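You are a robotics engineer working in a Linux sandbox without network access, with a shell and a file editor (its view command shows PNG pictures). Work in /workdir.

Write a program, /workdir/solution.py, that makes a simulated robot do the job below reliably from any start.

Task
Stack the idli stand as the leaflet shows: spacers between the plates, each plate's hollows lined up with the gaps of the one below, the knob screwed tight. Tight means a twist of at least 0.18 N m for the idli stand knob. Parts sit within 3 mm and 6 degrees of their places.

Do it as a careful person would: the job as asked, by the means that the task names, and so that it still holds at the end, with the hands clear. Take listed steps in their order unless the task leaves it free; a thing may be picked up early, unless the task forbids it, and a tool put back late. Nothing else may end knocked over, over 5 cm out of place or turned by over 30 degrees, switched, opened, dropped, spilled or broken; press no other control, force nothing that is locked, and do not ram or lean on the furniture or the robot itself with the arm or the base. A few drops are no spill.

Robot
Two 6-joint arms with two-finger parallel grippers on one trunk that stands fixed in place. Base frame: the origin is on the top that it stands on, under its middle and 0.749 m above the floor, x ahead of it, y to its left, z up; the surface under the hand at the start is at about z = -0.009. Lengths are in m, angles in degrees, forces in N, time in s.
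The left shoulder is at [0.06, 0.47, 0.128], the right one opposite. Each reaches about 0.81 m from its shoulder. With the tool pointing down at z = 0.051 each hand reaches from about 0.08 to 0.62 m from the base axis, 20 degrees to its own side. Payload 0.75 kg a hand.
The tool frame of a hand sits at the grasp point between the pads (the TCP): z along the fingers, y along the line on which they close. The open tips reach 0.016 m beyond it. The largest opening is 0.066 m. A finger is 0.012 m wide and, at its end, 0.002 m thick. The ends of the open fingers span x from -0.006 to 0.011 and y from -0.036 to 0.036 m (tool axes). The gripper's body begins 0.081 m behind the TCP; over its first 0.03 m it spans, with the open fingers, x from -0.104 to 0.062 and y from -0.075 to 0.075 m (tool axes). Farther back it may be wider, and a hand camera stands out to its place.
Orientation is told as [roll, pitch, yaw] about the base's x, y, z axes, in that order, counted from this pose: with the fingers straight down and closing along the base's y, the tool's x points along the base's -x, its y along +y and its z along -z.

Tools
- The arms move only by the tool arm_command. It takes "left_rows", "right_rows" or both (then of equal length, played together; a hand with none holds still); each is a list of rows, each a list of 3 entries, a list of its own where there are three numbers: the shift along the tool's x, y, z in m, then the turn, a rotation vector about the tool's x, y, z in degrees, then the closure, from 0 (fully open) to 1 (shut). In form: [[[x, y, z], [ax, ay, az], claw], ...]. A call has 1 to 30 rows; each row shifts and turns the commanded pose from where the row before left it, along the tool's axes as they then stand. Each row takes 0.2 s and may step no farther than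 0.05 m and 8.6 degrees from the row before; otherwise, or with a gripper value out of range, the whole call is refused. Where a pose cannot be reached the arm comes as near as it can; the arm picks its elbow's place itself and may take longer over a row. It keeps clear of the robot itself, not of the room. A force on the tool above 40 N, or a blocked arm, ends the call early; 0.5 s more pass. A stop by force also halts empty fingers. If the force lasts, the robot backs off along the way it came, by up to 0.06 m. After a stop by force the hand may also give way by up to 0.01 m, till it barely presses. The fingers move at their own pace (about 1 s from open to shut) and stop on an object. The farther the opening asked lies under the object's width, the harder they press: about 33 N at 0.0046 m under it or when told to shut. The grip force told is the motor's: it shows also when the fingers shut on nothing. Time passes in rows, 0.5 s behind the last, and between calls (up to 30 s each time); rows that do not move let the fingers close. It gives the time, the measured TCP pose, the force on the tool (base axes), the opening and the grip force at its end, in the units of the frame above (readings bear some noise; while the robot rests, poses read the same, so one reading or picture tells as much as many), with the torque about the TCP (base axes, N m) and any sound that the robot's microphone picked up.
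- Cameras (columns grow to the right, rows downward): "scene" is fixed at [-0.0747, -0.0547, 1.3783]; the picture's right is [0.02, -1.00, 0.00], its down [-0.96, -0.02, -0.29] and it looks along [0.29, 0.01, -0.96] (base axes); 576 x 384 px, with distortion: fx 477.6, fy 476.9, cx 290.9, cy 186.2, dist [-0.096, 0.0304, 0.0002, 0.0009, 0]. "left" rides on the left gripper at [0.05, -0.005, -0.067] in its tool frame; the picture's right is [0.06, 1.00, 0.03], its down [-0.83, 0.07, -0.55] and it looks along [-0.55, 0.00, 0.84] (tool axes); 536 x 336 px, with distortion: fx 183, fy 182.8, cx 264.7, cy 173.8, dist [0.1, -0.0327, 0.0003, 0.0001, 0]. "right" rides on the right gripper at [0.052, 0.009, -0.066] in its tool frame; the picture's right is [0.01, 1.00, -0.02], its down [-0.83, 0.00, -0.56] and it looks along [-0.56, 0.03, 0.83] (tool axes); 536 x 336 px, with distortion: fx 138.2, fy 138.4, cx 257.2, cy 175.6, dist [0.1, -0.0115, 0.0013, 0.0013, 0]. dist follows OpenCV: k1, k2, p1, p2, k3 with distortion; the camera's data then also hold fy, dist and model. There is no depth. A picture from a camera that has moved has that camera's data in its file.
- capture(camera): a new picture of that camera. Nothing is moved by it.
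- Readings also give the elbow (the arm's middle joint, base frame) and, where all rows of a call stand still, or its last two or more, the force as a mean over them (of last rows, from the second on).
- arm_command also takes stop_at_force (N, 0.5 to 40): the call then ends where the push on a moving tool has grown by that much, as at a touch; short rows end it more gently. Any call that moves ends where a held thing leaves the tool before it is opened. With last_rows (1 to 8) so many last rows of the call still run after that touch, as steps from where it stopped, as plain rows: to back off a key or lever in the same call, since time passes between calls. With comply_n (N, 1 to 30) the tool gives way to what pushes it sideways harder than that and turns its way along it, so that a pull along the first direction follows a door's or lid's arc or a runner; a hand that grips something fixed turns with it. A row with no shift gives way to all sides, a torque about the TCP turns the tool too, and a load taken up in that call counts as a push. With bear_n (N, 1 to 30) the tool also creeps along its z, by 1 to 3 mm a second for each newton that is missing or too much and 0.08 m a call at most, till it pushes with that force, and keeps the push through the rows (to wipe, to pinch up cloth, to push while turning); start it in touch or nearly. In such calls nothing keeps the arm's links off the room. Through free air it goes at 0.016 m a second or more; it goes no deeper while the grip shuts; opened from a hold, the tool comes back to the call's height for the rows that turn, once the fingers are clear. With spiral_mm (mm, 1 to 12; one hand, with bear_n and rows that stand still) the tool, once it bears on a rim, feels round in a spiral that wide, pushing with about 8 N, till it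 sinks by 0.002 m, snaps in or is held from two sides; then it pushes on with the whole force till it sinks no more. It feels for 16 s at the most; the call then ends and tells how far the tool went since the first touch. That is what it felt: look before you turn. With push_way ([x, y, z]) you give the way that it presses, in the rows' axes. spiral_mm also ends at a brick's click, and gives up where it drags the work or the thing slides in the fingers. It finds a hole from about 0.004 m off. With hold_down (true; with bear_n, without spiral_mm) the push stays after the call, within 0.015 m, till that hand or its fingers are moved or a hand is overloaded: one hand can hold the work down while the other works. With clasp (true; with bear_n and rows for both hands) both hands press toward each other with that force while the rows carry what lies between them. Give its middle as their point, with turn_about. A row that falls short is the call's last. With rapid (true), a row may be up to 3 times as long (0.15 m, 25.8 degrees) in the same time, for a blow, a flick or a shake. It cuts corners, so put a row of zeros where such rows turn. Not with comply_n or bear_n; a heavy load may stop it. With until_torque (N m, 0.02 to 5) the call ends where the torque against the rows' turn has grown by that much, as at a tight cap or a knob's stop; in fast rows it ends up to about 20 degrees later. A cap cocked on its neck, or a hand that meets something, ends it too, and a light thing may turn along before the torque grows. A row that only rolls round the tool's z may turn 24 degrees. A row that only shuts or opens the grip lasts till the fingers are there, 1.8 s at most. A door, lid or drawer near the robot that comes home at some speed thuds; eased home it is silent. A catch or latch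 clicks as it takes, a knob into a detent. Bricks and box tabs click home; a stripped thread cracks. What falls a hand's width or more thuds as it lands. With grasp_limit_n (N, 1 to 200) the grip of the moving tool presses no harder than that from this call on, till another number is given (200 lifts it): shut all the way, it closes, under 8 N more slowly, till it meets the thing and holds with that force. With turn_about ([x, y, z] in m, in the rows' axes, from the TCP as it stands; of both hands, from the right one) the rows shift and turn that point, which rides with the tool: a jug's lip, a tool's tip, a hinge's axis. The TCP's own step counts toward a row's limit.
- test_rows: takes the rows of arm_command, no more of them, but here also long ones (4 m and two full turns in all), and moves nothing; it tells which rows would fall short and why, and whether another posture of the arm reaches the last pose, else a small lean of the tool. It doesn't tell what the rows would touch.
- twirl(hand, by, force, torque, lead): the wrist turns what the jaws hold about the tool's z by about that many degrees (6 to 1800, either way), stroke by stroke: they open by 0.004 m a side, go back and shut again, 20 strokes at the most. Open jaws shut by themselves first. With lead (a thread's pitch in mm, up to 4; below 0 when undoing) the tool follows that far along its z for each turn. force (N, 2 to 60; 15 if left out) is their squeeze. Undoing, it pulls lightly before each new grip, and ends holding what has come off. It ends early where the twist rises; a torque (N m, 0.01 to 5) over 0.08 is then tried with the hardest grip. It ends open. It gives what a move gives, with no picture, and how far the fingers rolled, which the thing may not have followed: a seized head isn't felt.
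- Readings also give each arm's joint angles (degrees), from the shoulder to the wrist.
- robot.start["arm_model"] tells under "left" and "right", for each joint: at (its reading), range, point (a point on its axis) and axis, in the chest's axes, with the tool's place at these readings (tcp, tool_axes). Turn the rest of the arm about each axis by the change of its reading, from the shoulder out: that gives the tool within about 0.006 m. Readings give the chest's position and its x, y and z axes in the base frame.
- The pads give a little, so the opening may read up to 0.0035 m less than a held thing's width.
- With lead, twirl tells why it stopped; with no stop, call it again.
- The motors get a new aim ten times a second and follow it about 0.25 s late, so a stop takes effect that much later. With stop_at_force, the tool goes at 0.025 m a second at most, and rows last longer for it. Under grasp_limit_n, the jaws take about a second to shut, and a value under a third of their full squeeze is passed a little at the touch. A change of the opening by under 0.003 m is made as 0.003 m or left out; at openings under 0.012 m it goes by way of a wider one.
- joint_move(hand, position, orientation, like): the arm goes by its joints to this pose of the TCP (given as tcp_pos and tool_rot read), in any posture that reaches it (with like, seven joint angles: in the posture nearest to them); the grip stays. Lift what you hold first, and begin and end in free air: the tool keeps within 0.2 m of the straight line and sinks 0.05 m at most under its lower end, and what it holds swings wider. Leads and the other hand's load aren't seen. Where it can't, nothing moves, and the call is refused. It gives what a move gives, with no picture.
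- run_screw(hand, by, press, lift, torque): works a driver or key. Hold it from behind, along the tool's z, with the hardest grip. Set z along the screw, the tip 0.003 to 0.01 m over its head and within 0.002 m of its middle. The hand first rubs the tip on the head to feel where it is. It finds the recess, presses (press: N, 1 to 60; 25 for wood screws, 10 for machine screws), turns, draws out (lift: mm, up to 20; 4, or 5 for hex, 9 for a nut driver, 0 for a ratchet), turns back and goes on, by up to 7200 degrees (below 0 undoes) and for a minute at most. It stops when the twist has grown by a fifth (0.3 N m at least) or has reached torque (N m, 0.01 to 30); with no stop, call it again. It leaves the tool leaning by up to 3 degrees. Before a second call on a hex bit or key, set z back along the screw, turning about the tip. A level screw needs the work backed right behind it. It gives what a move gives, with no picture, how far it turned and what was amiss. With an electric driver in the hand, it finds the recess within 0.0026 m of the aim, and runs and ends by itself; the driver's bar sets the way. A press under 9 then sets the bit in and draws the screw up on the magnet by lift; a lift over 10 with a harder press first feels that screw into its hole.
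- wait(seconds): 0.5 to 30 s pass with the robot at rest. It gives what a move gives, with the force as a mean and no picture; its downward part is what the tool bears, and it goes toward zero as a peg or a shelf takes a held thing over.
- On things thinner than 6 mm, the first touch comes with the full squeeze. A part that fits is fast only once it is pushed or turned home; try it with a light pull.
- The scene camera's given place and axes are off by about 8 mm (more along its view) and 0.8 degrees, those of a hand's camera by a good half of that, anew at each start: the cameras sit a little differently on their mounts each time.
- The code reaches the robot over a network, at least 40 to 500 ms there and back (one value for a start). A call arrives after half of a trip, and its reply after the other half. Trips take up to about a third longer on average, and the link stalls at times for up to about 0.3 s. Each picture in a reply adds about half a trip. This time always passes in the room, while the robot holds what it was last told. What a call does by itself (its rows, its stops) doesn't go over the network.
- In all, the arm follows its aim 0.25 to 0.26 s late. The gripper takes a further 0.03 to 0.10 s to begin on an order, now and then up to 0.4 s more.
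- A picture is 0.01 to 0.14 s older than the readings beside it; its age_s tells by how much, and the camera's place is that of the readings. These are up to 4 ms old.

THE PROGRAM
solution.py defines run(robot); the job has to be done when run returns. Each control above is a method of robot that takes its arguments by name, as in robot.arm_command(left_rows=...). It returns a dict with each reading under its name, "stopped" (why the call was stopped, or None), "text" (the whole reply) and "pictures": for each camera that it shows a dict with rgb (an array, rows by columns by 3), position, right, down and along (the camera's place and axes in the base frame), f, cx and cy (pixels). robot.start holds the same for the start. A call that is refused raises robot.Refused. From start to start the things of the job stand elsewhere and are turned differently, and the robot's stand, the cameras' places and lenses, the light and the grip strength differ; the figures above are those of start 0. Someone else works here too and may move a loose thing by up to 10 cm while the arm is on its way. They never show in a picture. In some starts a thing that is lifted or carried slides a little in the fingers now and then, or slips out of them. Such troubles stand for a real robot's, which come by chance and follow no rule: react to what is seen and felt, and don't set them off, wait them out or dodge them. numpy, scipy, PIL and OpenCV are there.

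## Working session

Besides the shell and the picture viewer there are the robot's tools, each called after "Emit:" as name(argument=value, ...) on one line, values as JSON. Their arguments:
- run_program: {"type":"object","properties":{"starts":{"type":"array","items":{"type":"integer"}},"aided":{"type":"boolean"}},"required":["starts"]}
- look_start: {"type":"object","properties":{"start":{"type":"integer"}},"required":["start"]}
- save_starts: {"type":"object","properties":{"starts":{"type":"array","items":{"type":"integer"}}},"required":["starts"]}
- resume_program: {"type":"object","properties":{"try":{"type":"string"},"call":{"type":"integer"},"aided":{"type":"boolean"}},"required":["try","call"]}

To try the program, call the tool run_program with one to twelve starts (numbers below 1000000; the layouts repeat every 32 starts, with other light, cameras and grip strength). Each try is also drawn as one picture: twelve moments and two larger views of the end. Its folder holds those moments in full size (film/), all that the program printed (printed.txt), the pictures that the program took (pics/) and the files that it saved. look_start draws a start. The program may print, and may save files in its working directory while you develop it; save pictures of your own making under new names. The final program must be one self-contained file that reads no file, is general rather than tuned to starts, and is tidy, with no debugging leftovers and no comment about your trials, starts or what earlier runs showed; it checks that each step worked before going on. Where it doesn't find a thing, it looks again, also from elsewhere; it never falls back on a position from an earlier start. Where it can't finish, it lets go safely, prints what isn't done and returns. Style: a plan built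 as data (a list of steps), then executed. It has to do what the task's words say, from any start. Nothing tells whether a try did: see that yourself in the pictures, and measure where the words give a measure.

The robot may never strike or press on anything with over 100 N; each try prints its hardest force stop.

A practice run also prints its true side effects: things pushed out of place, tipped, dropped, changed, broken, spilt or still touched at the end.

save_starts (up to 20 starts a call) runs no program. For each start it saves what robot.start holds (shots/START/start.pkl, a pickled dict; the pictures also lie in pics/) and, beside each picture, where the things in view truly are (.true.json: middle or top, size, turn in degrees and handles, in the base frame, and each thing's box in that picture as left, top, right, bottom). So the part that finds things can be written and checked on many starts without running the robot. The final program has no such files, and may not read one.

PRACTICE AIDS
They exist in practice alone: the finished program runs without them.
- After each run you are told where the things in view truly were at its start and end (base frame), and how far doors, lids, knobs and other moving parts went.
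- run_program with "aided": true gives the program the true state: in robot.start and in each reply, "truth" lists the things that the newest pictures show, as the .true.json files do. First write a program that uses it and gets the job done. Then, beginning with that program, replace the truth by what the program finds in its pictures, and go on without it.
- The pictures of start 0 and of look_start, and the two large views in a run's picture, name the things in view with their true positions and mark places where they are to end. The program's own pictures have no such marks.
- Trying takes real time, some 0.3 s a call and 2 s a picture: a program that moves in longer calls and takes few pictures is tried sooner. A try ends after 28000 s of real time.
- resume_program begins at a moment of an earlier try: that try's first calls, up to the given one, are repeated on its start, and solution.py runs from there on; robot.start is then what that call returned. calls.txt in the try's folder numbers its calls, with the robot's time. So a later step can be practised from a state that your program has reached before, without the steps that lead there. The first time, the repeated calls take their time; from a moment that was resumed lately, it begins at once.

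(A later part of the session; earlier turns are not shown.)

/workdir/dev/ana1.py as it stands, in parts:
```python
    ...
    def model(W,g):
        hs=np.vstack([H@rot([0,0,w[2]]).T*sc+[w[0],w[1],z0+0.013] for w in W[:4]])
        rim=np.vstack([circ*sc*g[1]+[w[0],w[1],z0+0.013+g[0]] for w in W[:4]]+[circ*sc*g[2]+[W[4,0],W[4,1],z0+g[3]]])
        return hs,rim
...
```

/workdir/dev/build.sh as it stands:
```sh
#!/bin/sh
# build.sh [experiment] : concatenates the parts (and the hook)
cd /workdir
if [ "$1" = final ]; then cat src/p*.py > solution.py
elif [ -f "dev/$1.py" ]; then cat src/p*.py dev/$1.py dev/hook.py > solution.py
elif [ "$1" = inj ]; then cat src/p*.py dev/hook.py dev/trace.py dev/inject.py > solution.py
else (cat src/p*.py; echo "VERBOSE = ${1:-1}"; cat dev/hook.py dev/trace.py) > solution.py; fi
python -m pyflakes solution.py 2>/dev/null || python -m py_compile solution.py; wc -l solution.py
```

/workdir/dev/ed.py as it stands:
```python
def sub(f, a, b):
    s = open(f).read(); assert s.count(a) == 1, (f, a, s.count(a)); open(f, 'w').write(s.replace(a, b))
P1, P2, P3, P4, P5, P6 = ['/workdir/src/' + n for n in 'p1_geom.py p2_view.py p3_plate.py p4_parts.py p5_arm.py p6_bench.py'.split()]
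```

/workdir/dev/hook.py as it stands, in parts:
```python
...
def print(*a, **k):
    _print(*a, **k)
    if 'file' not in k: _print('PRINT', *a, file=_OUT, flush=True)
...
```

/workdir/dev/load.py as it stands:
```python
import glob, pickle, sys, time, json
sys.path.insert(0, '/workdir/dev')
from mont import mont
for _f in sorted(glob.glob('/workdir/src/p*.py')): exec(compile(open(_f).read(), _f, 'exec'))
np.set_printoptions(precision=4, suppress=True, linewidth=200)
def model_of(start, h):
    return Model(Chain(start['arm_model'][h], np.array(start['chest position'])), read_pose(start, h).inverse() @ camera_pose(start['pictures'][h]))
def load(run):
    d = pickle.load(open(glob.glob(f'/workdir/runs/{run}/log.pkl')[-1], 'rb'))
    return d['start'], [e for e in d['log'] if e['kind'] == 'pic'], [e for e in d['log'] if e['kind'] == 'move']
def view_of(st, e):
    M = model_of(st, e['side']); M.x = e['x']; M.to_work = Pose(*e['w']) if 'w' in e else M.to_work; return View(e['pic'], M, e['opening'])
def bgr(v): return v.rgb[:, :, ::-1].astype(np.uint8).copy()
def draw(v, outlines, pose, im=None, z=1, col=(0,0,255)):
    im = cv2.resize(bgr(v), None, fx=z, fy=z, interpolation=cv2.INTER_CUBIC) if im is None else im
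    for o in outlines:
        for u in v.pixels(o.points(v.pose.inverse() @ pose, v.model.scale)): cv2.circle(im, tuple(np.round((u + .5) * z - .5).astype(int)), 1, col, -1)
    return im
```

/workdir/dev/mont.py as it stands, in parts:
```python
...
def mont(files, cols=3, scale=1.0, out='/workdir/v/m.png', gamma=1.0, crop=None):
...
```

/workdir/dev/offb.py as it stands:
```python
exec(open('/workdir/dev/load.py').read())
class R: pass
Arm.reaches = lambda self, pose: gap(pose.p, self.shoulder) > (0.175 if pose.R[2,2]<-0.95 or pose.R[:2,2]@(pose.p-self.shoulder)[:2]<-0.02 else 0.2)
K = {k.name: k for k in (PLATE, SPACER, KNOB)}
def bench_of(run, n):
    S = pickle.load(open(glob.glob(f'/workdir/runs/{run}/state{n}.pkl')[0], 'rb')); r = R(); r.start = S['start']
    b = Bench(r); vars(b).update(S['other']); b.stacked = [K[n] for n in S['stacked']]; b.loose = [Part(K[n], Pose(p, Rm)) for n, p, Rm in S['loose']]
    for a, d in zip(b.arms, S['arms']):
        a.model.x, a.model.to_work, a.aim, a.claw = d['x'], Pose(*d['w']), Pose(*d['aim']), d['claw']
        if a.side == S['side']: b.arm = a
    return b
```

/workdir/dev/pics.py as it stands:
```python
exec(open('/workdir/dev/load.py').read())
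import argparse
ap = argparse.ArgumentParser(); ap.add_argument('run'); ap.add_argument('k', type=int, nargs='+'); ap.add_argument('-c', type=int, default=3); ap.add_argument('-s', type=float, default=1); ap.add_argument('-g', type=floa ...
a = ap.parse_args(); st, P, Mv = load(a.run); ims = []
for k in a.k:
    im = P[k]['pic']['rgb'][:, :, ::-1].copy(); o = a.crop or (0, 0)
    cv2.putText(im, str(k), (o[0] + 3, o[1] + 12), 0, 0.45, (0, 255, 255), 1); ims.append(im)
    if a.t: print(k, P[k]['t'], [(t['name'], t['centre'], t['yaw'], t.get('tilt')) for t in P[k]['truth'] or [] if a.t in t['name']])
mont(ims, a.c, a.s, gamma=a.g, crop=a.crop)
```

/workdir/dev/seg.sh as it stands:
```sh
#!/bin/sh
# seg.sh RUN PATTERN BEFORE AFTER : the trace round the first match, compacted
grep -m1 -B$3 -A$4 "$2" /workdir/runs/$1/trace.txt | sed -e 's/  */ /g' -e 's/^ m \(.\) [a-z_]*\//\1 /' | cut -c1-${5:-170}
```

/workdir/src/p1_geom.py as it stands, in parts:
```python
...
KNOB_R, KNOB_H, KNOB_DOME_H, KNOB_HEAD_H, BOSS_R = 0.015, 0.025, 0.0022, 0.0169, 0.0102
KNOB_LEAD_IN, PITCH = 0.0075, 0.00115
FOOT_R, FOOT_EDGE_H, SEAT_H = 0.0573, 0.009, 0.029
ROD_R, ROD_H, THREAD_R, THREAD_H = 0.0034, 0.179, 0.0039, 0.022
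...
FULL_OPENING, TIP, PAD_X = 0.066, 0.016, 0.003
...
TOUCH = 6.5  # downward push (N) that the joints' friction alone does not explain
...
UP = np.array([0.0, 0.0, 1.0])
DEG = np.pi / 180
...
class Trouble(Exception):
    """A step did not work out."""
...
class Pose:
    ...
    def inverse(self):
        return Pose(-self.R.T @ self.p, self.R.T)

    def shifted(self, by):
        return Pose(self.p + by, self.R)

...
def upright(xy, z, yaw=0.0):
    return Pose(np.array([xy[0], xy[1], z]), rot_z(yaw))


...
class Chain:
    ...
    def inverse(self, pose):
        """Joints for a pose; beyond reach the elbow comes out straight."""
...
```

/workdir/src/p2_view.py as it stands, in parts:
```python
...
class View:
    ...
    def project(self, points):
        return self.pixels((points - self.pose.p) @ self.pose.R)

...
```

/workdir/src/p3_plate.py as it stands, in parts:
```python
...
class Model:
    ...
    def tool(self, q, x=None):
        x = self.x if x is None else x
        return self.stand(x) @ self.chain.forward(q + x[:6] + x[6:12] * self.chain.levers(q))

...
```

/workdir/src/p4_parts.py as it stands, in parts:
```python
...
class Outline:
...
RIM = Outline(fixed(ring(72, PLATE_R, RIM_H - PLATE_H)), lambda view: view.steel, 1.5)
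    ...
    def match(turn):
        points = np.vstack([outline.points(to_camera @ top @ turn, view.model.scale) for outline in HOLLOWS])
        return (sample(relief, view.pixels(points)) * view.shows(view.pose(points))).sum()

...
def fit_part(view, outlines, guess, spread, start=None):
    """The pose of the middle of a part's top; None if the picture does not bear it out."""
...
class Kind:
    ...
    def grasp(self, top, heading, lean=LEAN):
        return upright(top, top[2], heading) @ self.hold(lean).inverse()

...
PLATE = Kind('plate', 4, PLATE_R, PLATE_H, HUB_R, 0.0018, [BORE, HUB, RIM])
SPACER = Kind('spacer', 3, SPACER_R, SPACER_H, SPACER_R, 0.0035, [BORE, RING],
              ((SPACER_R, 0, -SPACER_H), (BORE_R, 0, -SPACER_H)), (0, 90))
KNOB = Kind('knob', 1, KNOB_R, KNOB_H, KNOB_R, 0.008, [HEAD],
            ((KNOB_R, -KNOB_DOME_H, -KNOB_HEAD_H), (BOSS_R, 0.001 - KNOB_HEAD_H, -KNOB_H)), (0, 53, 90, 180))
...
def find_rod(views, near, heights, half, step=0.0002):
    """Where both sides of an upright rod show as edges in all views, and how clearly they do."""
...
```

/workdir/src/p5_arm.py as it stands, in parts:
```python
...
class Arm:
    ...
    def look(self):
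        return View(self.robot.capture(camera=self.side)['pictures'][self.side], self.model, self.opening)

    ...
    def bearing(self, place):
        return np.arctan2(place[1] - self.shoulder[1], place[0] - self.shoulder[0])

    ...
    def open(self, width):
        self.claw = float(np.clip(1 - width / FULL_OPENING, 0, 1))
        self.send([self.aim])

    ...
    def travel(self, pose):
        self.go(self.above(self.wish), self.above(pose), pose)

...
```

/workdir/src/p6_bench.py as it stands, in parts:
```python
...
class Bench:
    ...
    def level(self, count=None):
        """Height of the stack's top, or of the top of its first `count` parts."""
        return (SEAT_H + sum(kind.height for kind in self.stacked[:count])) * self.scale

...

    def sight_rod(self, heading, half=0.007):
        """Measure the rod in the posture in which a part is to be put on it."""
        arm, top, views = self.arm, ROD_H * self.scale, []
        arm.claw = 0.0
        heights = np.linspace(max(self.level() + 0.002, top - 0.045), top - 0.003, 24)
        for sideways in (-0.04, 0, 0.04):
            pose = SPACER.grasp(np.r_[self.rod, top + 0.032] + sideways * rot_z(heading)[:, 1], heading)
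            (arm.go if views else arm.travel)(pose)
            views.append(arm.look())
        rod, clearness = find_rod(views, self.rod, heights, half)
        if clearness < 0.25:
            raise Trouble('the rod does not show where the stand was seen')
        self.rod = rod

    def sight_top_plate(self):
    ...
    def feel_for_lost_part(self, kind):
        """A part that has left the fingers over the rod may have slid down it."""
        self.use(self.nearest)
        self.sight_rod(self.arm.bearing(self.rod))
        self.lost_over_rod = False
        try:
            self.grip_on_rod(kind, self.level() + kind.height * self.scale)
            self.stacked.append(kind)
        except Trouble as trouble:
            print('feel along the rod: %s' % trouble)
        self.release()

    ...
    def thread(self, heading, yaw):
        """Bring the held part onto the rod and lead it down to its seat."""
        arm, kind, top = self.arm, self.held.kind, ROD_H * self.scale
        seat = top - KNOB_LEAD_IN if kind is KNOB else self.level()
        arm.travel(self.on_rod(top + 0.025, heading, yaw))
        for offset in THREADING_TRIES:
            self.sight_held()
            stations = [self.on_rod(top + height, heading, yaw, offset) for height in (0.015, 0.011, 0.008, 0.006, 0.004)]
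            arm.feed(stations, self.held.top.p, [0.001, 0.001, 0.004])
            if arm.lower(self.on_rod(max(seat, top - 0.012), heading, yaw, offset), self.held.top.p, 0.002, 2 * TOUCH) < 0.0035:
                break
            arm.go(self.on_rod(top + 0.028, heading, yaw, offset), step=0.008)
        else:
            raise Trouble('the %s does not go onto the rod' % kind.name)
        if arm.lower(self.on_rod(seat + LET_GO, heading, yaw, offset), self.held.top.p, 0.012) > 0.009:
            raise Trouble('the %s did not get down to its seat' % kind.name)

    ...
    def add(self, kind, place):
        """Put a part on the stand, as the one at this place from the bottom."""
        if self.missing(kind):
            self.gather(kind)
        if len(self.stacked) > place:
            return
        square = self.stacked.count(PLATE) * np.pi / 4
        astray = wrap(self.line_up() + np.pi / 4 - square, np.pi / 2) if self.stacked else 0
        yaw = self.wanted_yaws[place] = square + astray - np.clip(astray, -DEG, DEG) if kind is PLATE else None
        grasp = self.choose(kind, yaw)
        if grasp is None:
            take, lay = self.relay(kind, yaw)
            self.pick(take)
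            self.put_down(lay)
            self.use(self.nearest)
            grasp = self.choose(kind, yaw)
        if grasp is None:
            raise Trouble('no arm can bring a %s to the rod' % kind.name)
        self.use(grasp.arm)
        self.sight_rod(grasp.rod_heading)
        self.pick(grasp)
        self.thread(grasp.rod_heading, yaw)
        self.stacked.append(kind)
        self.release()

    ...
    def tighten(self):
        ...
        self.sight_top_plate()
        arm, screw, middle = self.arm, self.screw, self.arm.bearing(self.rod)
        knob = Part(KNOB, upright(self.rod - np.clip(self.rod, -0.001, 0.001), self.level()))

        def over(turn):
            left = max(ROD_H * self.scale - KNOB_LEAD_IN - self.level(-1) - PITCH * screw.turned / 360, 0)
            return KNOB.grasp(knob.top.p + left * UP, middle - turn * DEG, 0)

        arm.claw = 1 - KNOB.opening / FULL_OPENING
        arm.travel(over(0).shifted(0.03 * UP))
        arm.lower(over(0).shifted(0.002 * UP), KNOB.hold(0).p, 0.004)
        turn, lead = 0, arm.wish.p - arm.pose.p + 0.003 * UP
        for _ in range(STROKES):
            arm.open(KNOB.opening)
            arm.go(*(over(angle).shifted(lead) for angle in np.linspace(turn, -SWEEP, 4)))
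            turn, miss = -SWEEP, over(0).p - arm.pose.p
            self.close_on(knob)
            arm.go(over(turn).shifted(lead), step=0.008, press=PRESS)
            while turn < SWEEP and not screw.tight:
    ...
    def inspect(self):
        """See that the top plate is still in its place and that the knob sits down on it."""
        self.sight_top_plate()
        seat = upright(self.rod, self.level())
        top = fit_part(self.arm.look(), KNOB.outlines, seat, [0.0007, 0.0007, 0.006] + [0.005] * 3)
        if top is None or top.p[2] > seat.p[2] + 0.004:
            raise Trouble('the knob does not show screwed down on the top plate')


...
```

View /workdir/v/m.png

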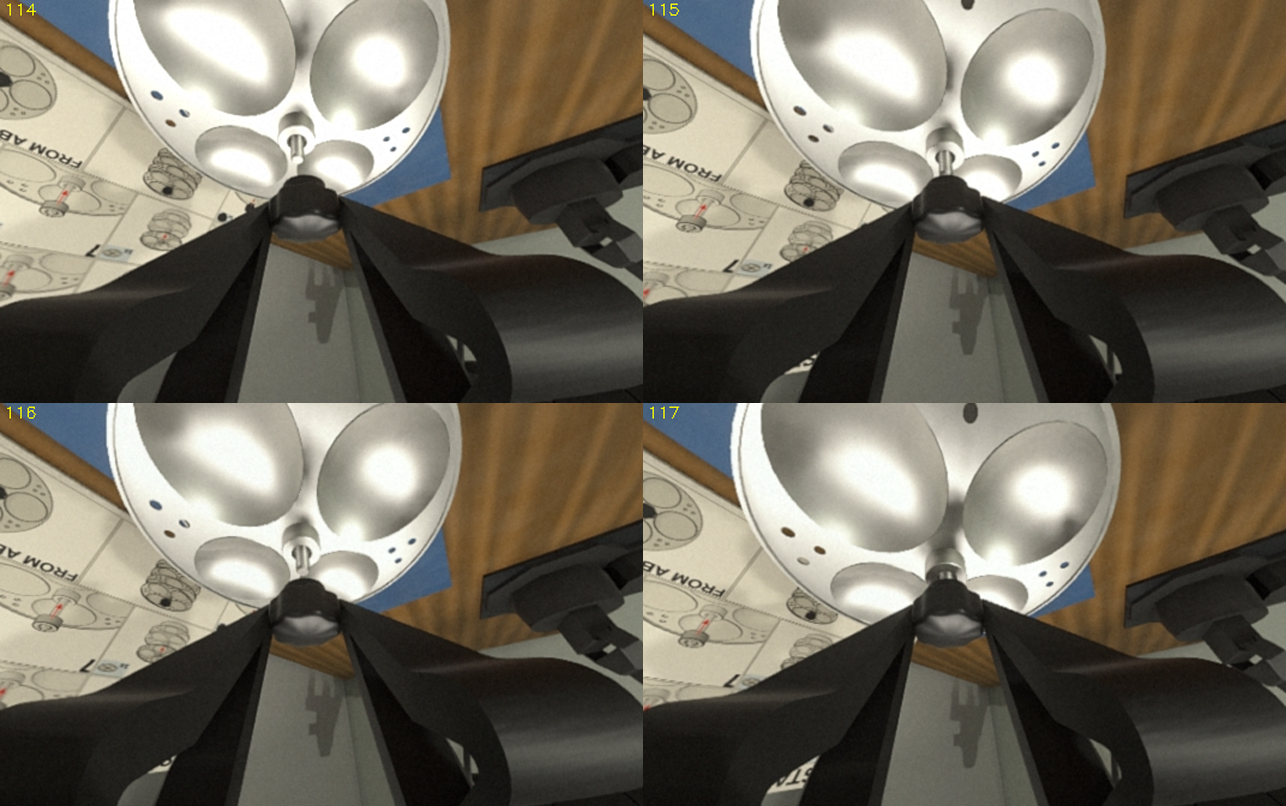

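```bash
cd /workdir && cat > dev/kn.py <<'EOF'
"""kn.py RUN.. : knob threading: per try the height left at the end, and the plate's offset in the same picture"""
exec(open('/workdir/dev/offb.py').read())
import re
for d in sorted(sum((glob.glob('/workdir/runs/%s*/trace.txt' % a) for a in sys.argv[1:]), [])):
    L = open(d).read(); i = L.find('> add (knob'); run_ = d.split('/')[-2]
    if i < 0: continue
    L = L[i:L.find('> tighten')]; st, P, M = load(run_); b = bench_of(run_, 7); pos = [m.start() for m in re.finditer(r'\[pic \d+ sight_held', L)]
    for a, e in list(zip(pos, pos[1:] + [len(L)]))[:7]:
        seg = L[a:e]; v = view_of(st, P[int(seg.split()[1])]); b.arm = b.arms[P[int(seg.split()[1])]['side'] == 'right']
        rod = np.array(re.findall(r'find_rod \[(.*?)\]', L[:a])[-1].split(), float) / 1000
        m = re.search(r'< sight_held \[(.*?)\]', seg)
        rows = [(np.array(m[0].split(), float), float(m[1].split(',')[2])) for m in re.findall(r'thread/lower/go \S+ \[(.*?)\] lead \[.*?\] F \[(.*?)\]', seg)]
        if not rows: continue
        hold = np.array(m.group(1).split(), float); top = rows[-1][0] + v.tool.R @ hold
        touch = next((r[0] for r in rows if r[0][2] < rows[-1][0][2] + 5.5 * (top[2] < 1000 * (ROD_H + KNOB_H) * b.scale - 3) + 0.5), rows[-1][0]) + v.tool.R @ hold
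        left = top[2] - 1000 * ((ROD_H + KNOB_H) * b.scale - KNOB_LEAD_IN); g = upright(rod, b.plate_level)
        p = fit_part(v, [RIM], g, [0.005, 0.005, 0.005, 0.01, 0.01, 0.05]); dp = (p.p - g.p) * 1000 if p else np.full(3, np.nan)
        print(run_, 'sc %.3f' % b.scale, 'left %4.1f' % left, 'corr %4.1f' % (left - dp[2]), 'F %2.0f' % rows[-1][1], 'plate-rod', dp.round(1), 'touch-rod', (touch[:2] - 1000 * rod).round(1), 'end-rod', (top[:2] - 1000 * rod).round(1), 'holdz %.1f' % (v.tool.R @ hold)[2])
EOF
python dev/kn.py 029 030 031 032
```

```text
029_start93 sc 1.016 left  0.1 corr -0.2 F  6 plate-rod [-1.1  0.   0.3] touch-rod [ 0.1 -0. ] end-rod [0.4 0.5] holdz -2.4
031_start100 sc 0.969 left  3.2 corr  3.1 F 14 plate-rod [-1.5 -1.   0.1] touch-rod [-1.   0.2] end-rod [1.2 2.5] holdz -0.7
031_start101 sc 0.980 left  2.7 corr  2.5 F 13 plate-rod [ 0.3 -0.8  0.2] touch-rod [ 0.1 -0.7] end-rod [1.2 1. ] holdz -0.7
031_start103 sc 1.038 left  3.0 corr  4.0 F 13 plate-rod [-0.7  0.2 -1. ] touch-rod [-0.2 -0.4] end-rod [1.4 1.9] holdz -2.0
032_start104 sc 0.999 left  0.5 corr  0.2 F 15 plate-rod [-0.  -1.4  0.3] touch-rod [-0.4 -0.3] end-rod [0.9 2.8] holdz -1.4
032_start105 sc 1.028 left  0.4 corr  0.6 F  4 plate-rod [ 0.6  0.2 -0.2] touch-rod [-0.6  1. ] end-rod [-0.1  1. ] holdz -2.0
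032_start106 sc 1.004 left  0.1 corr  0.0 F  3 plate-rod [-0.5  0.1  0.1] touch-rod [ 0.3 -0.1] end-rod [0.6 0.1] holdz -2.4
032_start107 sc 1.006 left  0.8 corr  0.2 F 15 plate-rod [ 1.1 -0.   0.6] touch-rod [ 0.4 -0.2] end-rod [1.9 1.7] holdz -1.7
032_start108 sc 1.036 left  1.0 corr  0.5 F 14 plate-rod [-0.3  1.3  0.5] touch-rod [-0.   0.2] end-rod [0.1 1. ] holdz -1.8
032_start109 sc 0.972 left  3.7 corr  3.6 F 13 plate-rod [-0.2 -0.5  0.1] touch-rod [-0.1  0.8] end-rod [1.1 2. ] holdz -1.1
032_start109 sc 0.972 left  9.0 corr  9.0 F 14 plate-rod [-0.5 -0.4  0. ] touch-rod [1.9 2.2] end-rod [3.2 3.6] holdz -0.5
032_start109 sc 0.972 left  4.0 corr  3.8 F 13 plate-rod [-0.4  0.   0.2] touch-rod [-1.3 -2.3] end-rod [-0.4 -1.6] holdz -0.6
032_start109 sc 0.972 left  8.8 corr  0.7 F 14 plate-rod [-2.9 -5.6  8.2] touch-rod [-1.   0.9] end-rod [0.  0.3] holdz -0.3
032_start109 sc 0.972 left  6.9 corr  5.2 F 15 plate-rod [1.8 0.6 1.7] touch-rod [ 2.  -4.9] end-rod [ 5.  -2.7] holdz -0.2
032_start109 sc 0.972 left  3.6 corr  3.6 F 14 plate-rod [-0.3  0.2  0. ] touch-rod [0.6 0.6] end-rod [0.5 0.8] holdz -1.7
032_start109 sc 0.972 left  9.1 corr  9.1 F 13 plate-rod [-0.9 -0.9  0. ] touch-rod [2.2 2.7] end-rod [2.6 3. ] holdz -1.3
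032_start110 sc 0.999 left  2.1 corr  1.4 F 14 plate-rod [-0.3 -0.7  0.8] touch-rod [ 1.  -0.2] end-rod [0.8 1.1] holdz -1.5
032_start112 sc 1.001 left  6.2 corr  6.7 F 13 plate-rod [ 4.9 -3.5 -0.5] touch-rod [0.1 0.3] end-rod [1.7 2.6] holdz -0.7
032_start112 sc 1.001 left  6.0 corr  6.7 F 14 plate-rod [ 5.  -2.9 -0.7] touch-rod [1.6 2.9] end-rod [3.3 5.4] holdz -0.8
032_start112 sc 1.001 left  6.1 corr  6.4 F 14 plate-rod [ 5.5 -2.6 -0.3] touch-rod [-1.5 -2.6] end-rod [ 0.1 -0.5] holdz -0.9
032_start112 sc 1.001 left  5.9 corr  6.4 F 13 plate-rod [ 5.6 -2.4 -0.5] touch-rod [-1.9  2.5] end-rod [-1.  4.] holdz -0.8
032_start112 sc 1.001 left  6.1 corr  6.7 F 13 plate-rod [ 5.4 -2.5 -0.7] touch-rod [ 3.2 -2. ] end-rod [5.2 0.5] holdz -0.8
032_start112 sc 1.001 left  0.5 corr  0.7 F  2 plate-rod [-0.6 -0.7 -0.3] touch-rod [0.6 0.3] end-rod [-0.  -0.5] holdz -2.1
032_start113 sc 1.014 left  0.9 corr  nan F 13 plate-rod [nan nan nan] touch-rod [-0.7  0.1] end-rod [1.2 2.1] holdz 0.1
032_start115 sc 0.989 left  1.6 corr  1.6 F 13 plate-rod [ 0.5 -0.2  0. ] touch-rod [ 0.5 -0.4] end-rod [1.3 2. ] holdz -1.7
```

```bash
cd /workdir && grep -n "> tighten\|sight_top_plate <\|grip_on_rod" runs/032_start109/trace.txt | sed 's/sp\[[^ ]* [^ ]* *[^ ]*\///g' | tail -9 | cut -c1-230; sh dev/seg.sh 032_start109 "cannot get there" 14 0 150; python - <<'EOF'
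exec(open('/workdir/dev/load.py').read())
st,P,M=load('032_start109')
for e in M:
    if 'out of reach' in e['r'].get('text',''): print(e['r']['text'][:700], e['r']['right_joint angles'], model_of(st,'right').chain.inverse(Pose(*e['aim']))/DEG)
EOF
```

```text
898:      m r grip_on_rod/lower/go 1028.2 [ -2.7  -1.6 171.5] lead [0.6 1.1 3.6] F [0.0, 0.5, 2.8] M -0.01 op 0.0371   
899:      m r grip_on_rod/close_on/open 1029.5 [ -2.1  -1.7 170.3] lead [0.  1.3 4.7] F [1.1, 1.8, 3.1] M 0.02 op 0.0202   
916:  < sight_top_plate <[ -1.6   0.5 161.4] y-44.7 t0.4> want z 161.2 TRUE pl[332 -23  44]84/0 pl[333 -23 117]84/0 pl[333 -23  81]-53/0 pl[332 -24 154]137/0 fo[333 -24  91]-96/0
1262:  < sight_top_plate <[ -1.1  -0.4 161.4] y-44.9 t0.3> want z 161.2 TRUE pl[332 -24  44]84/0 pl[332 -24 117]84/0 pl[332 -24  81]-53/0 pl[332 -25 154]136/0 fo[333 -24  91]-96/0
1315:> tighten () t 1627.2
1320:  < sight_top_plate <[ -1.2  -0.3 161.1] y-44.7 t0.4> want z 161.2 TRUE pl[333 -24  44]84/0 pl[333 -24 117]84/0 pl[333 -24  81]-52/0 pl[333 -25 154]137/0 kn[333 -24 186]-170/0 fo[333 -24  91]-96/0
1331:> tighten () t 1641.1
1336:  < sight_top_plate <[ -1.   -0.3 161.3] y-44.6 t0.4> want z 161.2 TRUE pl[333 -24  44]84/0 pl[333 -24 117]84/0 pl[333 -24  81]-52/0 pl[333 -25 154]137/0 kn[333 -24 186]-170/0 fo[333 -24  91]-96/0
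1572:  < sight_top_plate <[ -2.1  -0.8 160.8] y40.7 t0.4> want z 161.2 TRUE pl[332 -25  44]81/0 pl[332 -25 117]80/0 pl[332 -25  80]-56/0 pl[332 -25 153]132/0 kn[332 -25 177]60/0 fo[332 -25  91]-99/0
r lower/go 1621.2 [ -0.6 -0.3 196.1] lead [ 0.1 -2.6 -3.6] F [-0.3, 0.7, 12.2] M -0.01 op 0.0302 
r lower/go 1622.3 [ -0.6 -0.1 196.2] lead [ 0. -2.8 -5.8] F [-0.2, 0.9, 12.1] M 0.0 op 0.0302 
r lower/go 1623.4 [ -0.6 0.1 196.2] lead [-0. -3. -7.8] F [-1.5, -0.5, 11.8] M -0.02 op 0.0302 
r lower/go 1624.5 [ -0.5 -0. 196.2] lead [-0.1 -2.9 -9.7] F [0.3, 0.4, 13.9] M 0.0 op 0.0302 
r release/open 1625.8 [ -1.3 -1.5 184.6] lead [ 0.7 -1.4 1.9] F [-0.2, 0.5, 1.6] M -0.09 op 0.0461 
r rise/go 1627.2 [ -2.1 -2.3 206.4] lead [ 0.8 0.8 12.6] F [-3.8, -5.2, -3.5] M -0.05 op 0.0461 
> tighten () t 1627.2
r travel/go 1629.1 [ 8.7 10.9 235.2] lead [ 0.1 -2.1 4.8] F [1.3, 3.0, 3.3] M -0.14 op 0.0659 
 [pic 214 sight_top_plate call 1086]
 < fit_outlines <[ -0.9 0.3 161.3] y0.0 t0.0> d[-0. 0.1 0.1] [1.]
 < fit_outlines <[ -1.2 -0.3 161.1] y-44.7 t0.4> d[-0.2 -0.5 -0.1] [1. 0.8 0.7 1. 0.8]
 < sight_top_plate <[ -1.2 -0.3 161.1] y-44.7 t0.4> want z 161.2 TRUE pl[333 -24 44]84/0 pl[333 -24 117]84/0 pl[333 -24 81]-52/0 pl[333 -25 154]137/0 
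 STATE 8 t 1629.1
r travel/go 1631.7 [ 0.6 -2.3 219.9] lead [-0.8 2.3 3.9] F [-2.6, -5.4, -1.3] M 0.03 op 0.0461 {'right hand out of reach, approached as far as the arm
! TROUBLE in tighten the right hand cannot get there
t: 1631.7
left_tcp_pos: [0.3095, 0.4648, 0.2647]
left_tool_rot: [-1.8, -1.4, -3.8]
left_wrist_force: [3.4, -0.3, 2.3]
left_ft_torque: [-0.02, -0.08, -0.08]
left_opening: 0.0659
left_gripper_force: 0.0
left_joint angles: [-0.3, -21.2, 0.0, 104.4, 1.9, 95.5, -4.0]
left_elbow: [0.007, 0.4701, 0.429]
right_tcp_pos: [0.3359, -0.0281, 0.2244]
right_tool_rot: [-3.7, 2.4, 62.1]
right_wrist_force: [-2.6, -5.4, -1.3]
right_ft_torque: [0.03, -0.01, 0.03]
right_opening: 0.0461
right_gripper_force: 0.1
right_joint angles: [59.5, 47.7, 0.0, 15.0, -4.3, 119.5, -4.8]
right_elbow: [0.1933, -0.244, 0.2859]
right hand out of reach, approached as far as the arm can: row 6 (row 6: the arm is stretched; short by  [59.5, 47.7, 0.0, 15.0, -4.3, 119.5, -4.8] [ 59.5344  49.0487  11.4198  -3.8562 120.7041  -4.475 ]
```

```bash
cd /workdir && for d in runs/03[12]_*; do [ -f $d/log.pkl ] && grep "fit_outlines" $d/trace.txt | tail -1 | cut -c17-120; done; echo; grep "fit_outlines\|pic.*inspect" runs/032_start106/trace.txt | tail -8 | cut -c1-120; k=$(grep "pic.*inspect" runs/032_start106/trace.txt | awk '{print $2}'); python dev/pics.py 032_start106 $k -c 2 -s 1.2
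```

```text
 <[ -1.7   0.8 184.9] y0.0 t0.0> d[ 0.  -0.6  0.1] [0.7]
 <[ -1.2  -2.  189.3] y0.0 t0.0> d[-0.5 -0.3  2.4] [0.9]
 <[ -0.3  -1.8 122.7] y1.2 t0.2> d[ 0.1  0.3 -0.4] [1.  0.8 0.9 1.  0.9]
 <[ -0.2  -1.  198.1] y0.0 t0.0> d[ 0.2 -0.4  0.1] [0.9]
 <[ -0.8   0.1 191.7] y0.0 t0.0> d[-0.2  0.1  1. ] [0.9]
 <[ -0.5  -0.3 196.6] y0.0 t0.0> d[-0.   0.1  0.4] [0.9]
 <[ -1.2  -0.9 195. ] y0.0 t0.0> d[-0.3  0.1  3.4] [0.9]
 <[ -1.    1.  193.2] y-0.0 t0.0> d[-0.2  0.   1.4] [0.9]
 <[ -1.4  -0.6 198.9] y-0.0 t0.0> d[ 0.1 -0.9  1.2] [0.8]
 <[ -1.8  -1.  185.9] y-0.0 t0.0> d[ 0.3 -0.2  0.4] [1.]
 <[ -2.   -0.2 192.3] y-0.0 t0.0> d[0.1 0.1 1.7] [0.9]
 <[ -2.1   0.5 191.1] y-0.0 t0.0> d[ 0.3 -0.1  0. ] [0.9]
 <[  0.9  -0.2 194.6] y0.0 t0.0> d[-0.  -0.2  1.1] [0.9]
 <[  1.2   0.7 190.1] y-0.0 t0.0> d[-0.4 -0.4  1.5] [0.8]

  < fit_outlines <[ -0.7  -0.8 166.8] y-0.0 t0.0> d[ 0.8 -1.8  0.3] [1.]
  < fit_outlines <[ -0.9  -1.1 166.7] y42.1 t0.1> d[ 0.6 -2.2  0.3] [1.  0.8 1.  0.9 0.9]
   [pic 92 inspect call 629]
  < fit_outlines <[ -1.4  -1.  195.8] y-0.0 t0.0> d[-0.5  0.1  4.3] [0.9]
  < fit_outlines <[ -0.8  -0.6 166.6] y0.0 t0.0> d[0.1 0.5 0.2] [1.]
  < fit_outlines <[ -0.9  -0.9 166.7] y42.1 t0.2> d[0.  0.2 0.2] [1.  0.8 1.  0.9 0.8]
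   [pic 94 inspect call 636]
  < fit_outlines <[ -1.2  -0.9 195. ] y0.0 t0.0> d[-0.3  0.1  3.4] [0.9]
```

View /workdir/v/m.png

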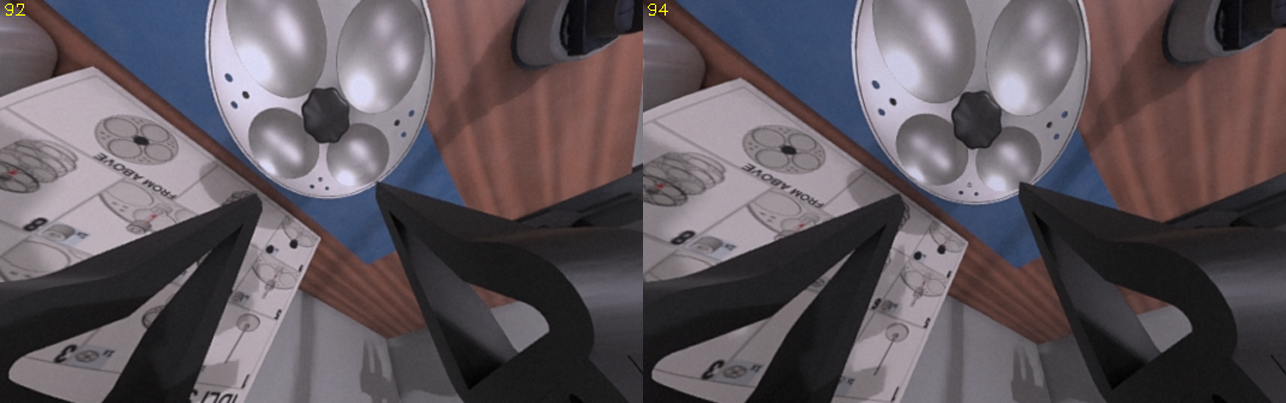

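```bash
cd /workdir && python - <<'EOF'
import re,glob,numpy as np
R={}
for d in sorted(glob.glob('runs/02[59]*/trace.txt')+glob.glob('runs/03*/trace.txt')):
    n=-1
    for l in open(d):
        m=re.match(r'> add \(\w+, (\d)',l)
        if m: n=int(m.group(1))
        m=re.search(r'find_rod \[.*?\] d\[(.*?)\] (\S+)',l)
        if m: R.setdefault(n,[]).append((np.abs(np.array(m.group(1).split(),float)).max(),float(m.group(2))))
for n,v in sorted(R.items()):
    v=np.array(v); print(n,len(v),'largest d',np.sort(v[:,0])[::-1][:5],'lowest clear',np.sort(v[:,1])[:5])
EOF
sh dev/seg.sh 032_start112 "> add (knob" 0 14 150 | grep "pic\|find_rod"
```

```text
-1 35 largest d [3.4 3.  2.8 2.6 2.2] lowest clear [0.33 0.35 0.38 0.46 0.47]
0 31 largest d [1.4 1.2 1.  1.  0.8] lowest clear [0.37 0.4  0.41 0.46 0.46]
1 37 largest d [1.6 1.4 1.4 1.4 1.2] lowest clear [0.4  0.42 0.44 0.48 0.49]
2 35 largest d [2.2 1.4 1.2 1.2 1.2] lowest clear [0.39 0.4  0.42 0.45 0.46]
3 30 largest d [1.6 1.6 1.4 1.2 1. ] lowest clear [0.34 0.41 0.43 0.46 0.47]
4 33 largest d [1.2 1.2 1.  0.8 0.8] lowest clear [0.38 0.42 0.48 0.49 0.5 ]
5 28 largest d [1.2 1.2 1.  1.  1. ] lowest clear [0.36 0.41 0.41 0.41 0.45]
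6 28 largest d [5.4 1.4 1.4 1.2 1.2] lowest clear [0.25 0.32 0.38 0.38 0.41]
7 38 largest d [6.8 5.  5.  4.6 1.8] lowest clear [0.37 0.37 0.39 0.41 0.43]
 [pic 85 sight_top_plate call 475]
 [pic 86 sight_rod call 477]
 [pic 87 sight_rod call 479]
 [pic 88 sight_rod call 481]
 < find_rod [-5.8 5.3] d[-5. 3.8] 0.39
> pick (right knob<[ -55.3 -179.9 25. ] y0.0 t0.0> score 3.8 askew -32 lean 30 reach 0.30) t 712.2
```

```bash
cd /workdir && cat > /tmp/a.py <<'EOF'
exec(open('/workdir/dev/offb.py').read())
import re
ims=[]
for d in sorted(glob.glob('runs/02[59]*/trace.txt')+glob.glob('runs/03*/trace.txt')):
    n=-1; P=None
    for l in open(d):
        m=re.match(r'> add \(\w+, (\d)',l)
        if m: n=int(m.group(1))
        m=re.search(r'pic (\d+) sight_rod',l)
        if m: k=int(m.group(1))
        m=re.search(r'find_rod \[(.*?)\] d\[(.*?)\] (\S+)',l)
        if m and n>0:
            r,dd=(np.array(m.group(i).split(),float)/1000 for i in (1,2))
            if np.abs(dd).max()>0.003 or float(m.group(3))<0.33:
                st,P,M=load(d.split('/')[1]); V=[view_of(st,P[j]) for j in (k-2,k-1,k)]; sc=V[0].model.scale; top=ROD_H*sc
                lev=(SEAT_H+sum(x.height for x in ([PLATE,SPACER]*4)[:n]))*sc
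                h=np.linspace(max(lev+0.002,top-0.045),top-0.003,24); q,c=find_rod(V,r-dd,h,0.0026)
                print(d.split('/')[1],n,dd*1000,m.group(3),'->',((q-r+dd)*1000).round(1),round(c,2))
                for v in V:
                    im=cv2.resize(bgr(v),None,fx=3,fy=3,interpolation=cv2.INTER_CUBIC)
                    for pt,col in ((r,(0,0,255)),(q,(0,160,0))):
                        for u in v.project(np.c_[np.tile(pt,(24,1)),h])[::3]: cv2.circle(im,tuple((u*3+1).astype(int)),1,col,-1)
                    u=(v.project(np.r_[q,top-0.01])*3).astype(int); ims.append(cv2.copyMakeBorder(im,80,80,80,80,cv2.BORDER_CONSTANT)[u[1]:u[1]+160,u[0]:u[0]+160])
mont(ims,9,1)
EOF
python /tmp/a.py
```

```text
025_start74 7 [-2.6  5. ] 0.37 -> [-0.8 -2. ] 0.4
025_start74 7 [2.8 6.8] 0.47 -> [-0.6 -1.2] 0.4
030_start100 7 [1.  4.6] 0.51 -> [0.6 2.4] 0.49
032_start108 6 [ 0.8 -0.2] 0.32 -> [ 0.6 -0.4] 0.33
032_start112 6 [-5.4 -3.4] 0.25 -> [2.  1.6] 0.3
032_start112 7 [-5.   3.8] 0.39 -> [0.6 1. ] 0.39
```

View /workdir/v/m.png

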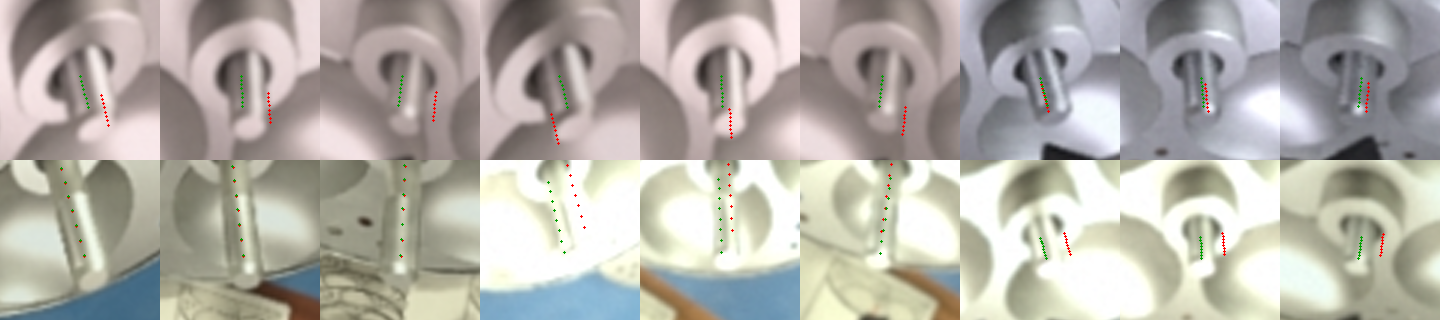

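```bash
cd /workdir && python - <<'EOF'
exec(open('/workdir/dev/ed.py').read())
sub(P1, 'KNOB_LEAD_IN, PITCH = 0.0075, 0.00115', 'KNOB_LEAD_IN, PITCH = 0.006, 0.00115')
sub(P6, '''    def sight_rod(self, heading, half=0.007):
        """Measure the rod in the posture in which a part is to be put on it."""
''', '''    def sight_rod(self, heading, half):
        """Measure the rod, within `half` of its last place, in the posture in which a part is to be put on it."""
''')
sub(P6, '''        if clearness < 0.25:
            raise Trouble('the rod does not show where the stand was seen')
        self.rod = rod
''', '''        if clearness > 0.25:
            self.rod = rod
        elif not self.stacked:
            raise Trouble('the rod does not show where the stand was seen')
''')
sub(P6, '''        self.sight_rod(self.arm.bearing(self.rod))
''', '''        self.sight_rod(self.arm.bearing(self.rod), 0.004)
''')
sub(P6, '''        self.sight_rod(grasp.rod_heading)
''', '''        self.sight_rod(grasp.rod_heading, 0.0012 + 0.02 * (ROD_H * self.scale - self.level()))
''')
sub(P6, "self.held.top.p, 0.012) > 0.009:", "self.held.top.p, 0.012, 2 * TOUCH) > 0.009:")
sub(P6, '''        arm.claw = 1 - KNOB.opening / FULL_OPENING
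        arm.travel(over(0).shifted(0.03 * UP))
''', '''        arm.travel(over(0).shifted(0.01 * UP))
''')
sub(P6, '''        seat = upright(self.rod, self.level())
        top = fit_part(self.arm.look(), KNOB''', '''        arm, seat = self.arm, upright(self.rod, self.level())
        arm.travel(KNOB.grasp(seat.p + 0.035 * UP, arm.bearing(self.rod)))
        top = fit_part(arm.look(), KNOB''')
EOF
sh dev/build.sh 1
```

```text
1694 solution.py
```

Emit:
run_program(starts=[109,111,112,114,116,117], aided=true)

```text
start 109: the program ran to its end; ended at 920 s after 707 calls; force stops 0; side effects: none; picture: runs/033_start109/film.png
truly, at the start (base frame, m): idli plate middle [0.317, 0.272, 0.016], turned 155.0 degrees; steel spacer middle [0.272, 0.129, 0.011], turned 119.0 degrees; idli plate middle [0.445, -0.179, 0.016], turned 107.0 degrees; steel spacer middle [0.254, 0.087, 0.011], turned -117.0 degrees; idli plate middle [0.409, 0.118, 0.016], turned -11.0 degrees; steel spacer middle [0.285, -0.119, 0.011], turned 36.0 degrees; idli plate middle [0.314, -0.328, 0.016], turned 126.0 degrees; idli stand knob middle [0.289, -0.176, 0.016], turned 163.0 degrees; idli stand foot middle [0.333, -0.025, 0.091], turned -89.0 degrees; blue work board middle [0.371, -0.024, 0.002], turned -89.0 degrees; idli stand leaflet middle [0.646, -0.018, 0.128], turned -89.0 degrees
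truly, at the end (base frame, m): idli plate middle [0.333, -0.025, 0.044], turned 86.0 degrees; idli plate middle [0.332, -0.026, 0.117], turned 82.0 degrees; steel spacer middle [0.332, -0.025, 0.099], turned -151.0 degrees; idli plate middle [0.333, -0.025, 0.08], turned -51.0 degrees; idli plate middle [0.333, -0.026, 0.153], turned 128.0 degrees; idli stand knob middle [0.333, -0.026, 0.177], turned 64.0 degrees; green checked napkin middle [0.276, -0.631, 0.011], its own corners [[0.385, -0.653, -0.006], [0.363, -0.553, -0.006], [0.184, -0.623, -0.006], [0.295, -0.745, -0.004]], 29% lying open
The stand is stacked and its knob is tight.

start 111: the program ran to its end; ended at 890 s after 645 calls; force stops 0; side effects: none; picture: runs/033_start111/film.png
truly, at the start (base frame, m): idli plate middle [0.218, 0.256, 0.014], turned -43.0 degrees; steel spacer middle [0.187, 0.147, 0.009], turned 113.0 degrees; idli plate middle [0.379, -0.169, 0.014], turned -36.0 degrees; steel spacer middle [0.192, 0.094, 0.009], turned 48.0 degrees; idli plate middle [0.355, 0.15, 0.014], turned 114.0 degrees; steel spacer middle [0.224, -0.127, 0.009], turned -159.0 degrees; idli plate middle [0.252, -0.319, 0.014], turned -99.0 degrees; idli stand knob middle [0.221, -0.175, 0.015], turned -11.0 degrees; idli stand foot middle [0.265, -0.026, 0.091], turned -85.0 degrees; blue work board middle [0.303, -0.023, 0.0], turned -85.0 degrees; idli stand leaflet middle [0.577, 0.001, 0.127], turned -85.0 degrees; steel liner middle [0.611, -0.343, 0.023], turned -85.0 degrees
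truly, at the end (base frame, m): idli plate middle [0.262, -0.026, 0.043], turned -85.0 degrees; idli plate middle [0.262, -0.026, 0.117], turned 3.0 degrees; steel spacer middle [0.263, -0.026, 0.099], turned 79.0 degrees; idli plate middle [0.262, -0.027, 0.08], turned 48.0 degrees; idli plate middle [0.262, -0.027, 0.154], turned -43.0 degrees; idli stand knob middle [0.263, -0.026, 0.178], turned -22.0 degrees; green checked napkin middle [0.246, -0.634, 0.009], its own corners [[0.357, -0.649, -0.008], [0.328, -0.552, -0.008], [0.154, -0.632, -0.008], [0.273, -0.747, -0.006]], 29% lying open; red chapati box middle [0.603, -0.604, 0.021], turned -85.0 degrees; steel liner middle [0.611, -0.343, 0.023], turned -85.0 degrees
The stand is stacked and its knob is tight.

start 112: the program ran to its end; ended at 963 s after 712 calls; force stops 0; side effects: none; picture: runs/033_start112/film.png
truly, at the start (base frame, m): idli plate middle [0.335, 0.217, 0.018], turned -137.0 degrees; steel spacer middle [0.272, 0.084, 0.013], turned 45.0 degrees; idli plate middle [0.415, -0.228, 0.018], turned 81.0 degrees; steel spacer middle [0.276, 0.036, 0.013], turned 91.0 degrees; idli plate middle [0.442, 0.059, 0.018], turned 174.0 degrees; steel spacer middle [0.247, -0.213, 0.013], turned 167.0 degrees; idli plate middle [0.309, -0.373, 0.018], turned -13.0 degrees; idli stand knob middle [0.26, -0.26, 0.019], turned -145.0 degrees; idli stand foot middle [0.326, -0.084, 0.095], turned -93.0 degrees; blue work board middle [0.365, -0.087, 0.004], turned -93.0 degrees; idli stand leaflet middle [0.639, -0.101, 0.128], turned -93.0 degrees; steel liner middle [0.626, -0.446, 0.03], turned -93.0 degrees
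truly, at the end (base frame, m): idli plate middle [0.325, -0.084, 0.122], turned 173.0 degrees; steel spacer middle [0.324, -0.084, 0.066], turned 19.0 degrees; idli plate middle [0.325, -0.084, 0.047], turned 83.0 degrees; idli plate middle [0.324, -0.084, 0.159], turned -143.0 degrees; idli plate middle [0.325, -0.084, 0.084], turned 38.0 degrees; idli stand knob middle [0.325, -0.084, 0.184], turned -115.0 degrees; green checked napkin middle [0.224, -0.684, 0.013], its own corners [[0.331, -0.715, -0.005], [0.317, -0.614, -0.005], [0.133, -0.67, -0.005], [0.235, -0.8, -0.002]], 29% lying open; steel liner middle [0.626, -0.446, 0.03], turned -93.0 degrees
The stand is stacked and its knob is tight.

start 114: the program ran to its end; ended at 1298 s after 1029 calls; force stops 0; side effects: none; picture: runs/033_start114/film.png
truly, at the start (base frame, m): idli plate middle [0.249, 0.13, 0.014], turned 116.0 degrees; steel spacer middle [0.208, -0.023, 0.009], turned 12.0 degrees; idli plate middle [0.388, -0.339, 0.014], turned -55.0 degrees; steel spacer middle [0.207, -0.091, 0.009], turned 141.0 degrees; idli plate middle [0.369, -0.016, 0.014], turned -79.0 degrees; steel spacer middle [0.184, -0.307, 0.009], turned -38.0 degrees; idli plate middle [0.254, -0.494, 0.014], turned 4.0 degrees; idli stand knob middle [0.191, -0.353, 0.015], turned 55.0 degrees; idli stand foot middle [0.274, -0.186, 0.09], turned -88.0 degrees; blue work board middle [0.312, -0.184, 0.0], turned -88.0 degrees; idli stand leaflet middle [0.586, -0.176, 0.122], turned -88.0 degrees
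truly, at the end (base frame, m): idli plate middle [0.275, -0.183, 0.043], turned 92.0 degrees; idli plate middle [0.275, -0.183, 0.116], turned -88.0 degrees; idli plate middle [0.274, -0.183, 0.08], turned -43.0 degrees; idli plate middle [0.275, -0.183, 0.153], turned 135.0 degrees; idli stand knob middle [0.196, -0.337, 0.015], turned -123.0 degrees; idli stand foot middle [0.274, -0.183, 0.09], turned -88.0 degrees; blue work board middle [0.312, -0.184, 0.0], turned -88.0 degrees; steel liner middle [0.603, -0.52, 0.024], turned -88.0 degrees; green checked napkin middle [0.223, -0.792, 0.009], its own corners [[0.333, -0.813, -0.008], [0.309, -0.714, -0.008], [0.132, -0.786, -0.008], [0.244, -0.906, -0.005]], 29% lying open
put the knob on: the knob does not go onto the rod
put the knob on: no knob is found that a hand can take
put the knob on: no knob is found that a hand can take
put the knob on: no knob is found that a hand can take
put the knob on: the right hand cannot get there
put the knob on: the right hand cannot get there
Not done: put the knob on, tighten the knob, inspect the stand

start 116: the program ran to its end; ended at 704 s after 595 calls; force stops 0; side effects: none; picture: runs/033_start116/film.png
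truly, at the start (base frame, m): idli plate middle [0.197, 0.262, 0.016], turned -172.0 degrees; steel spacer middle [0.168, 0.118, 0.01], turned 38.0 degrees; idli plate middle [0.348, -0.158, 0.016], turned 26.0 degrees; steel spacer middle [0.167, 0.073, 0.01], turned 170.0 degrees; idli plate middle [0.323, 0.136, 0.016], turned 145.0 degrees; steel spacer middle [0.178, -0.158, 0.01], turned -83.0 degrees; idli plate middle [0.244, -0.308, 0.016], turned 29.0 degrees; idli stand knob middle [0.174, -0.221, 0.016], turned 135.0 degrees; idli stand foot middle [0.237, -0.025, 0.092], turned -84.0 degrees; blue work board middle [0.275, -0.02, 0.001], turned -84.0 degrees; idli stand leaflet middle [0.549, 0.024, 0.128], turned -84.0 degrees; steel liner middle [0.592, -0.332, 0.028], turned -84.0 degrees
truly, at the end (base frame, m): idli plate middle [0.234, -0.025, 0.044], turned -175.0 degrees; idli plate middle [0.235, -0.025, 0.118], turned 6.0 degrees; steel spacer middle [0.235, -0.025, 0.1], turned 142.0 degrees; idli plate middle [0.235, -0.025, 0.081], turned 142.0 degrees; steel spacer middle [0.235, -0.025, 0.137], turned -120.0 degrees; idli plate middle [0.235, -0.025, 0.155], turned 48.0 degrees; idli stand knob middle [0.235, -0.024, 0.18], turned 163.0 degrees; green checked napkin middle [0.235, -0.633, 0.01], its own corners [[0.346, -0.645, -0.007], [0.315, -0.548, -0.007], [0.143, -0.634, -0.007], [0.265, -0.746, -0.004]], 29% lying open; red chapati box middle [0.591, -0.594, 0.026], turned -84.0 degrees; steel liner middle [0.592, -0.332, 0.028], turned -84.0 degrees
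The stand is stacked and its knob is tight.

start 117: the program ran to its end; ended at 529 s after 483 calls; force stops 0; side effects: none; picture: runs/033_start117/film.png
truly, at the start (base frame, m): idli plate middle [0.306, 0.284, 0.021], turned -55.0 degrees; steel spacer middle [0.26, 0.159, 0.016], turned 0.0 degrees; idli plate middle [0.42, -0.18, 0.021], turned -29.0 degrees; steel spacer middle [0.25, 0.116, 0.016], turned -101.0 degrees; idli plate middle [0.407, 0.126, 0.021], turned -48.0 degrees; steel spacer middle [0.252, -0.143, 0.016], turned -132.0 degrees; idli plate middle [0.313, -0.336, 0.021], turned 27.0 degrees; idli stand knob middle [0.269, -0.192, 0.022], turned -95.0 degrees; idli stand foot middle [0.32, -0.023, 0.101], turned -89.0 degrees; blue work board middle [0.36, -0.023, 0.007], turned -89.0 degrees; idli stand leaflet middle [0.638, 0.002, 0.125], turned -89.0 degrees
truly, at the end (base frame, m): idli plate middle [0.322, -0.024, 0.051], turned -91.0 degrees; idli plate middle [0.321, -0.025, 0.129], turned 2.0 degrees; steel spacer middle [0.322, -0.024, 0.109], turned -70.0 degrees; idli plate middle [0.321, -0.024, 0.09], turned -45.0 degrees; steel spacer middle [0.321, -0.025, 0.148], turned -175.0 degrees; idli plate middle [0.321, -0.025, 0.167], turned 46.0 degrees; idli stand knob middle [0.321, -0.024, 0.199], turned -107.0 degrees; idli stand foot middle [0.321, -0.024, 0.101], turned -90.0 degrees; blue work board middle [0.36, -0.023, 0.007], turned -89.0 degrees; idli stand leaflet middle [0.638, 0.002, 0.125], turned -89.0 degrees
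tighten the knob: the fingers did not close on the knob
let go: the right hand cannot get there
let go: the right hand cannot get there
let go: the right hand cannot get there
clear the hand: the right hand cannot get there
Not done: tighten the knob, inspect the stand
```

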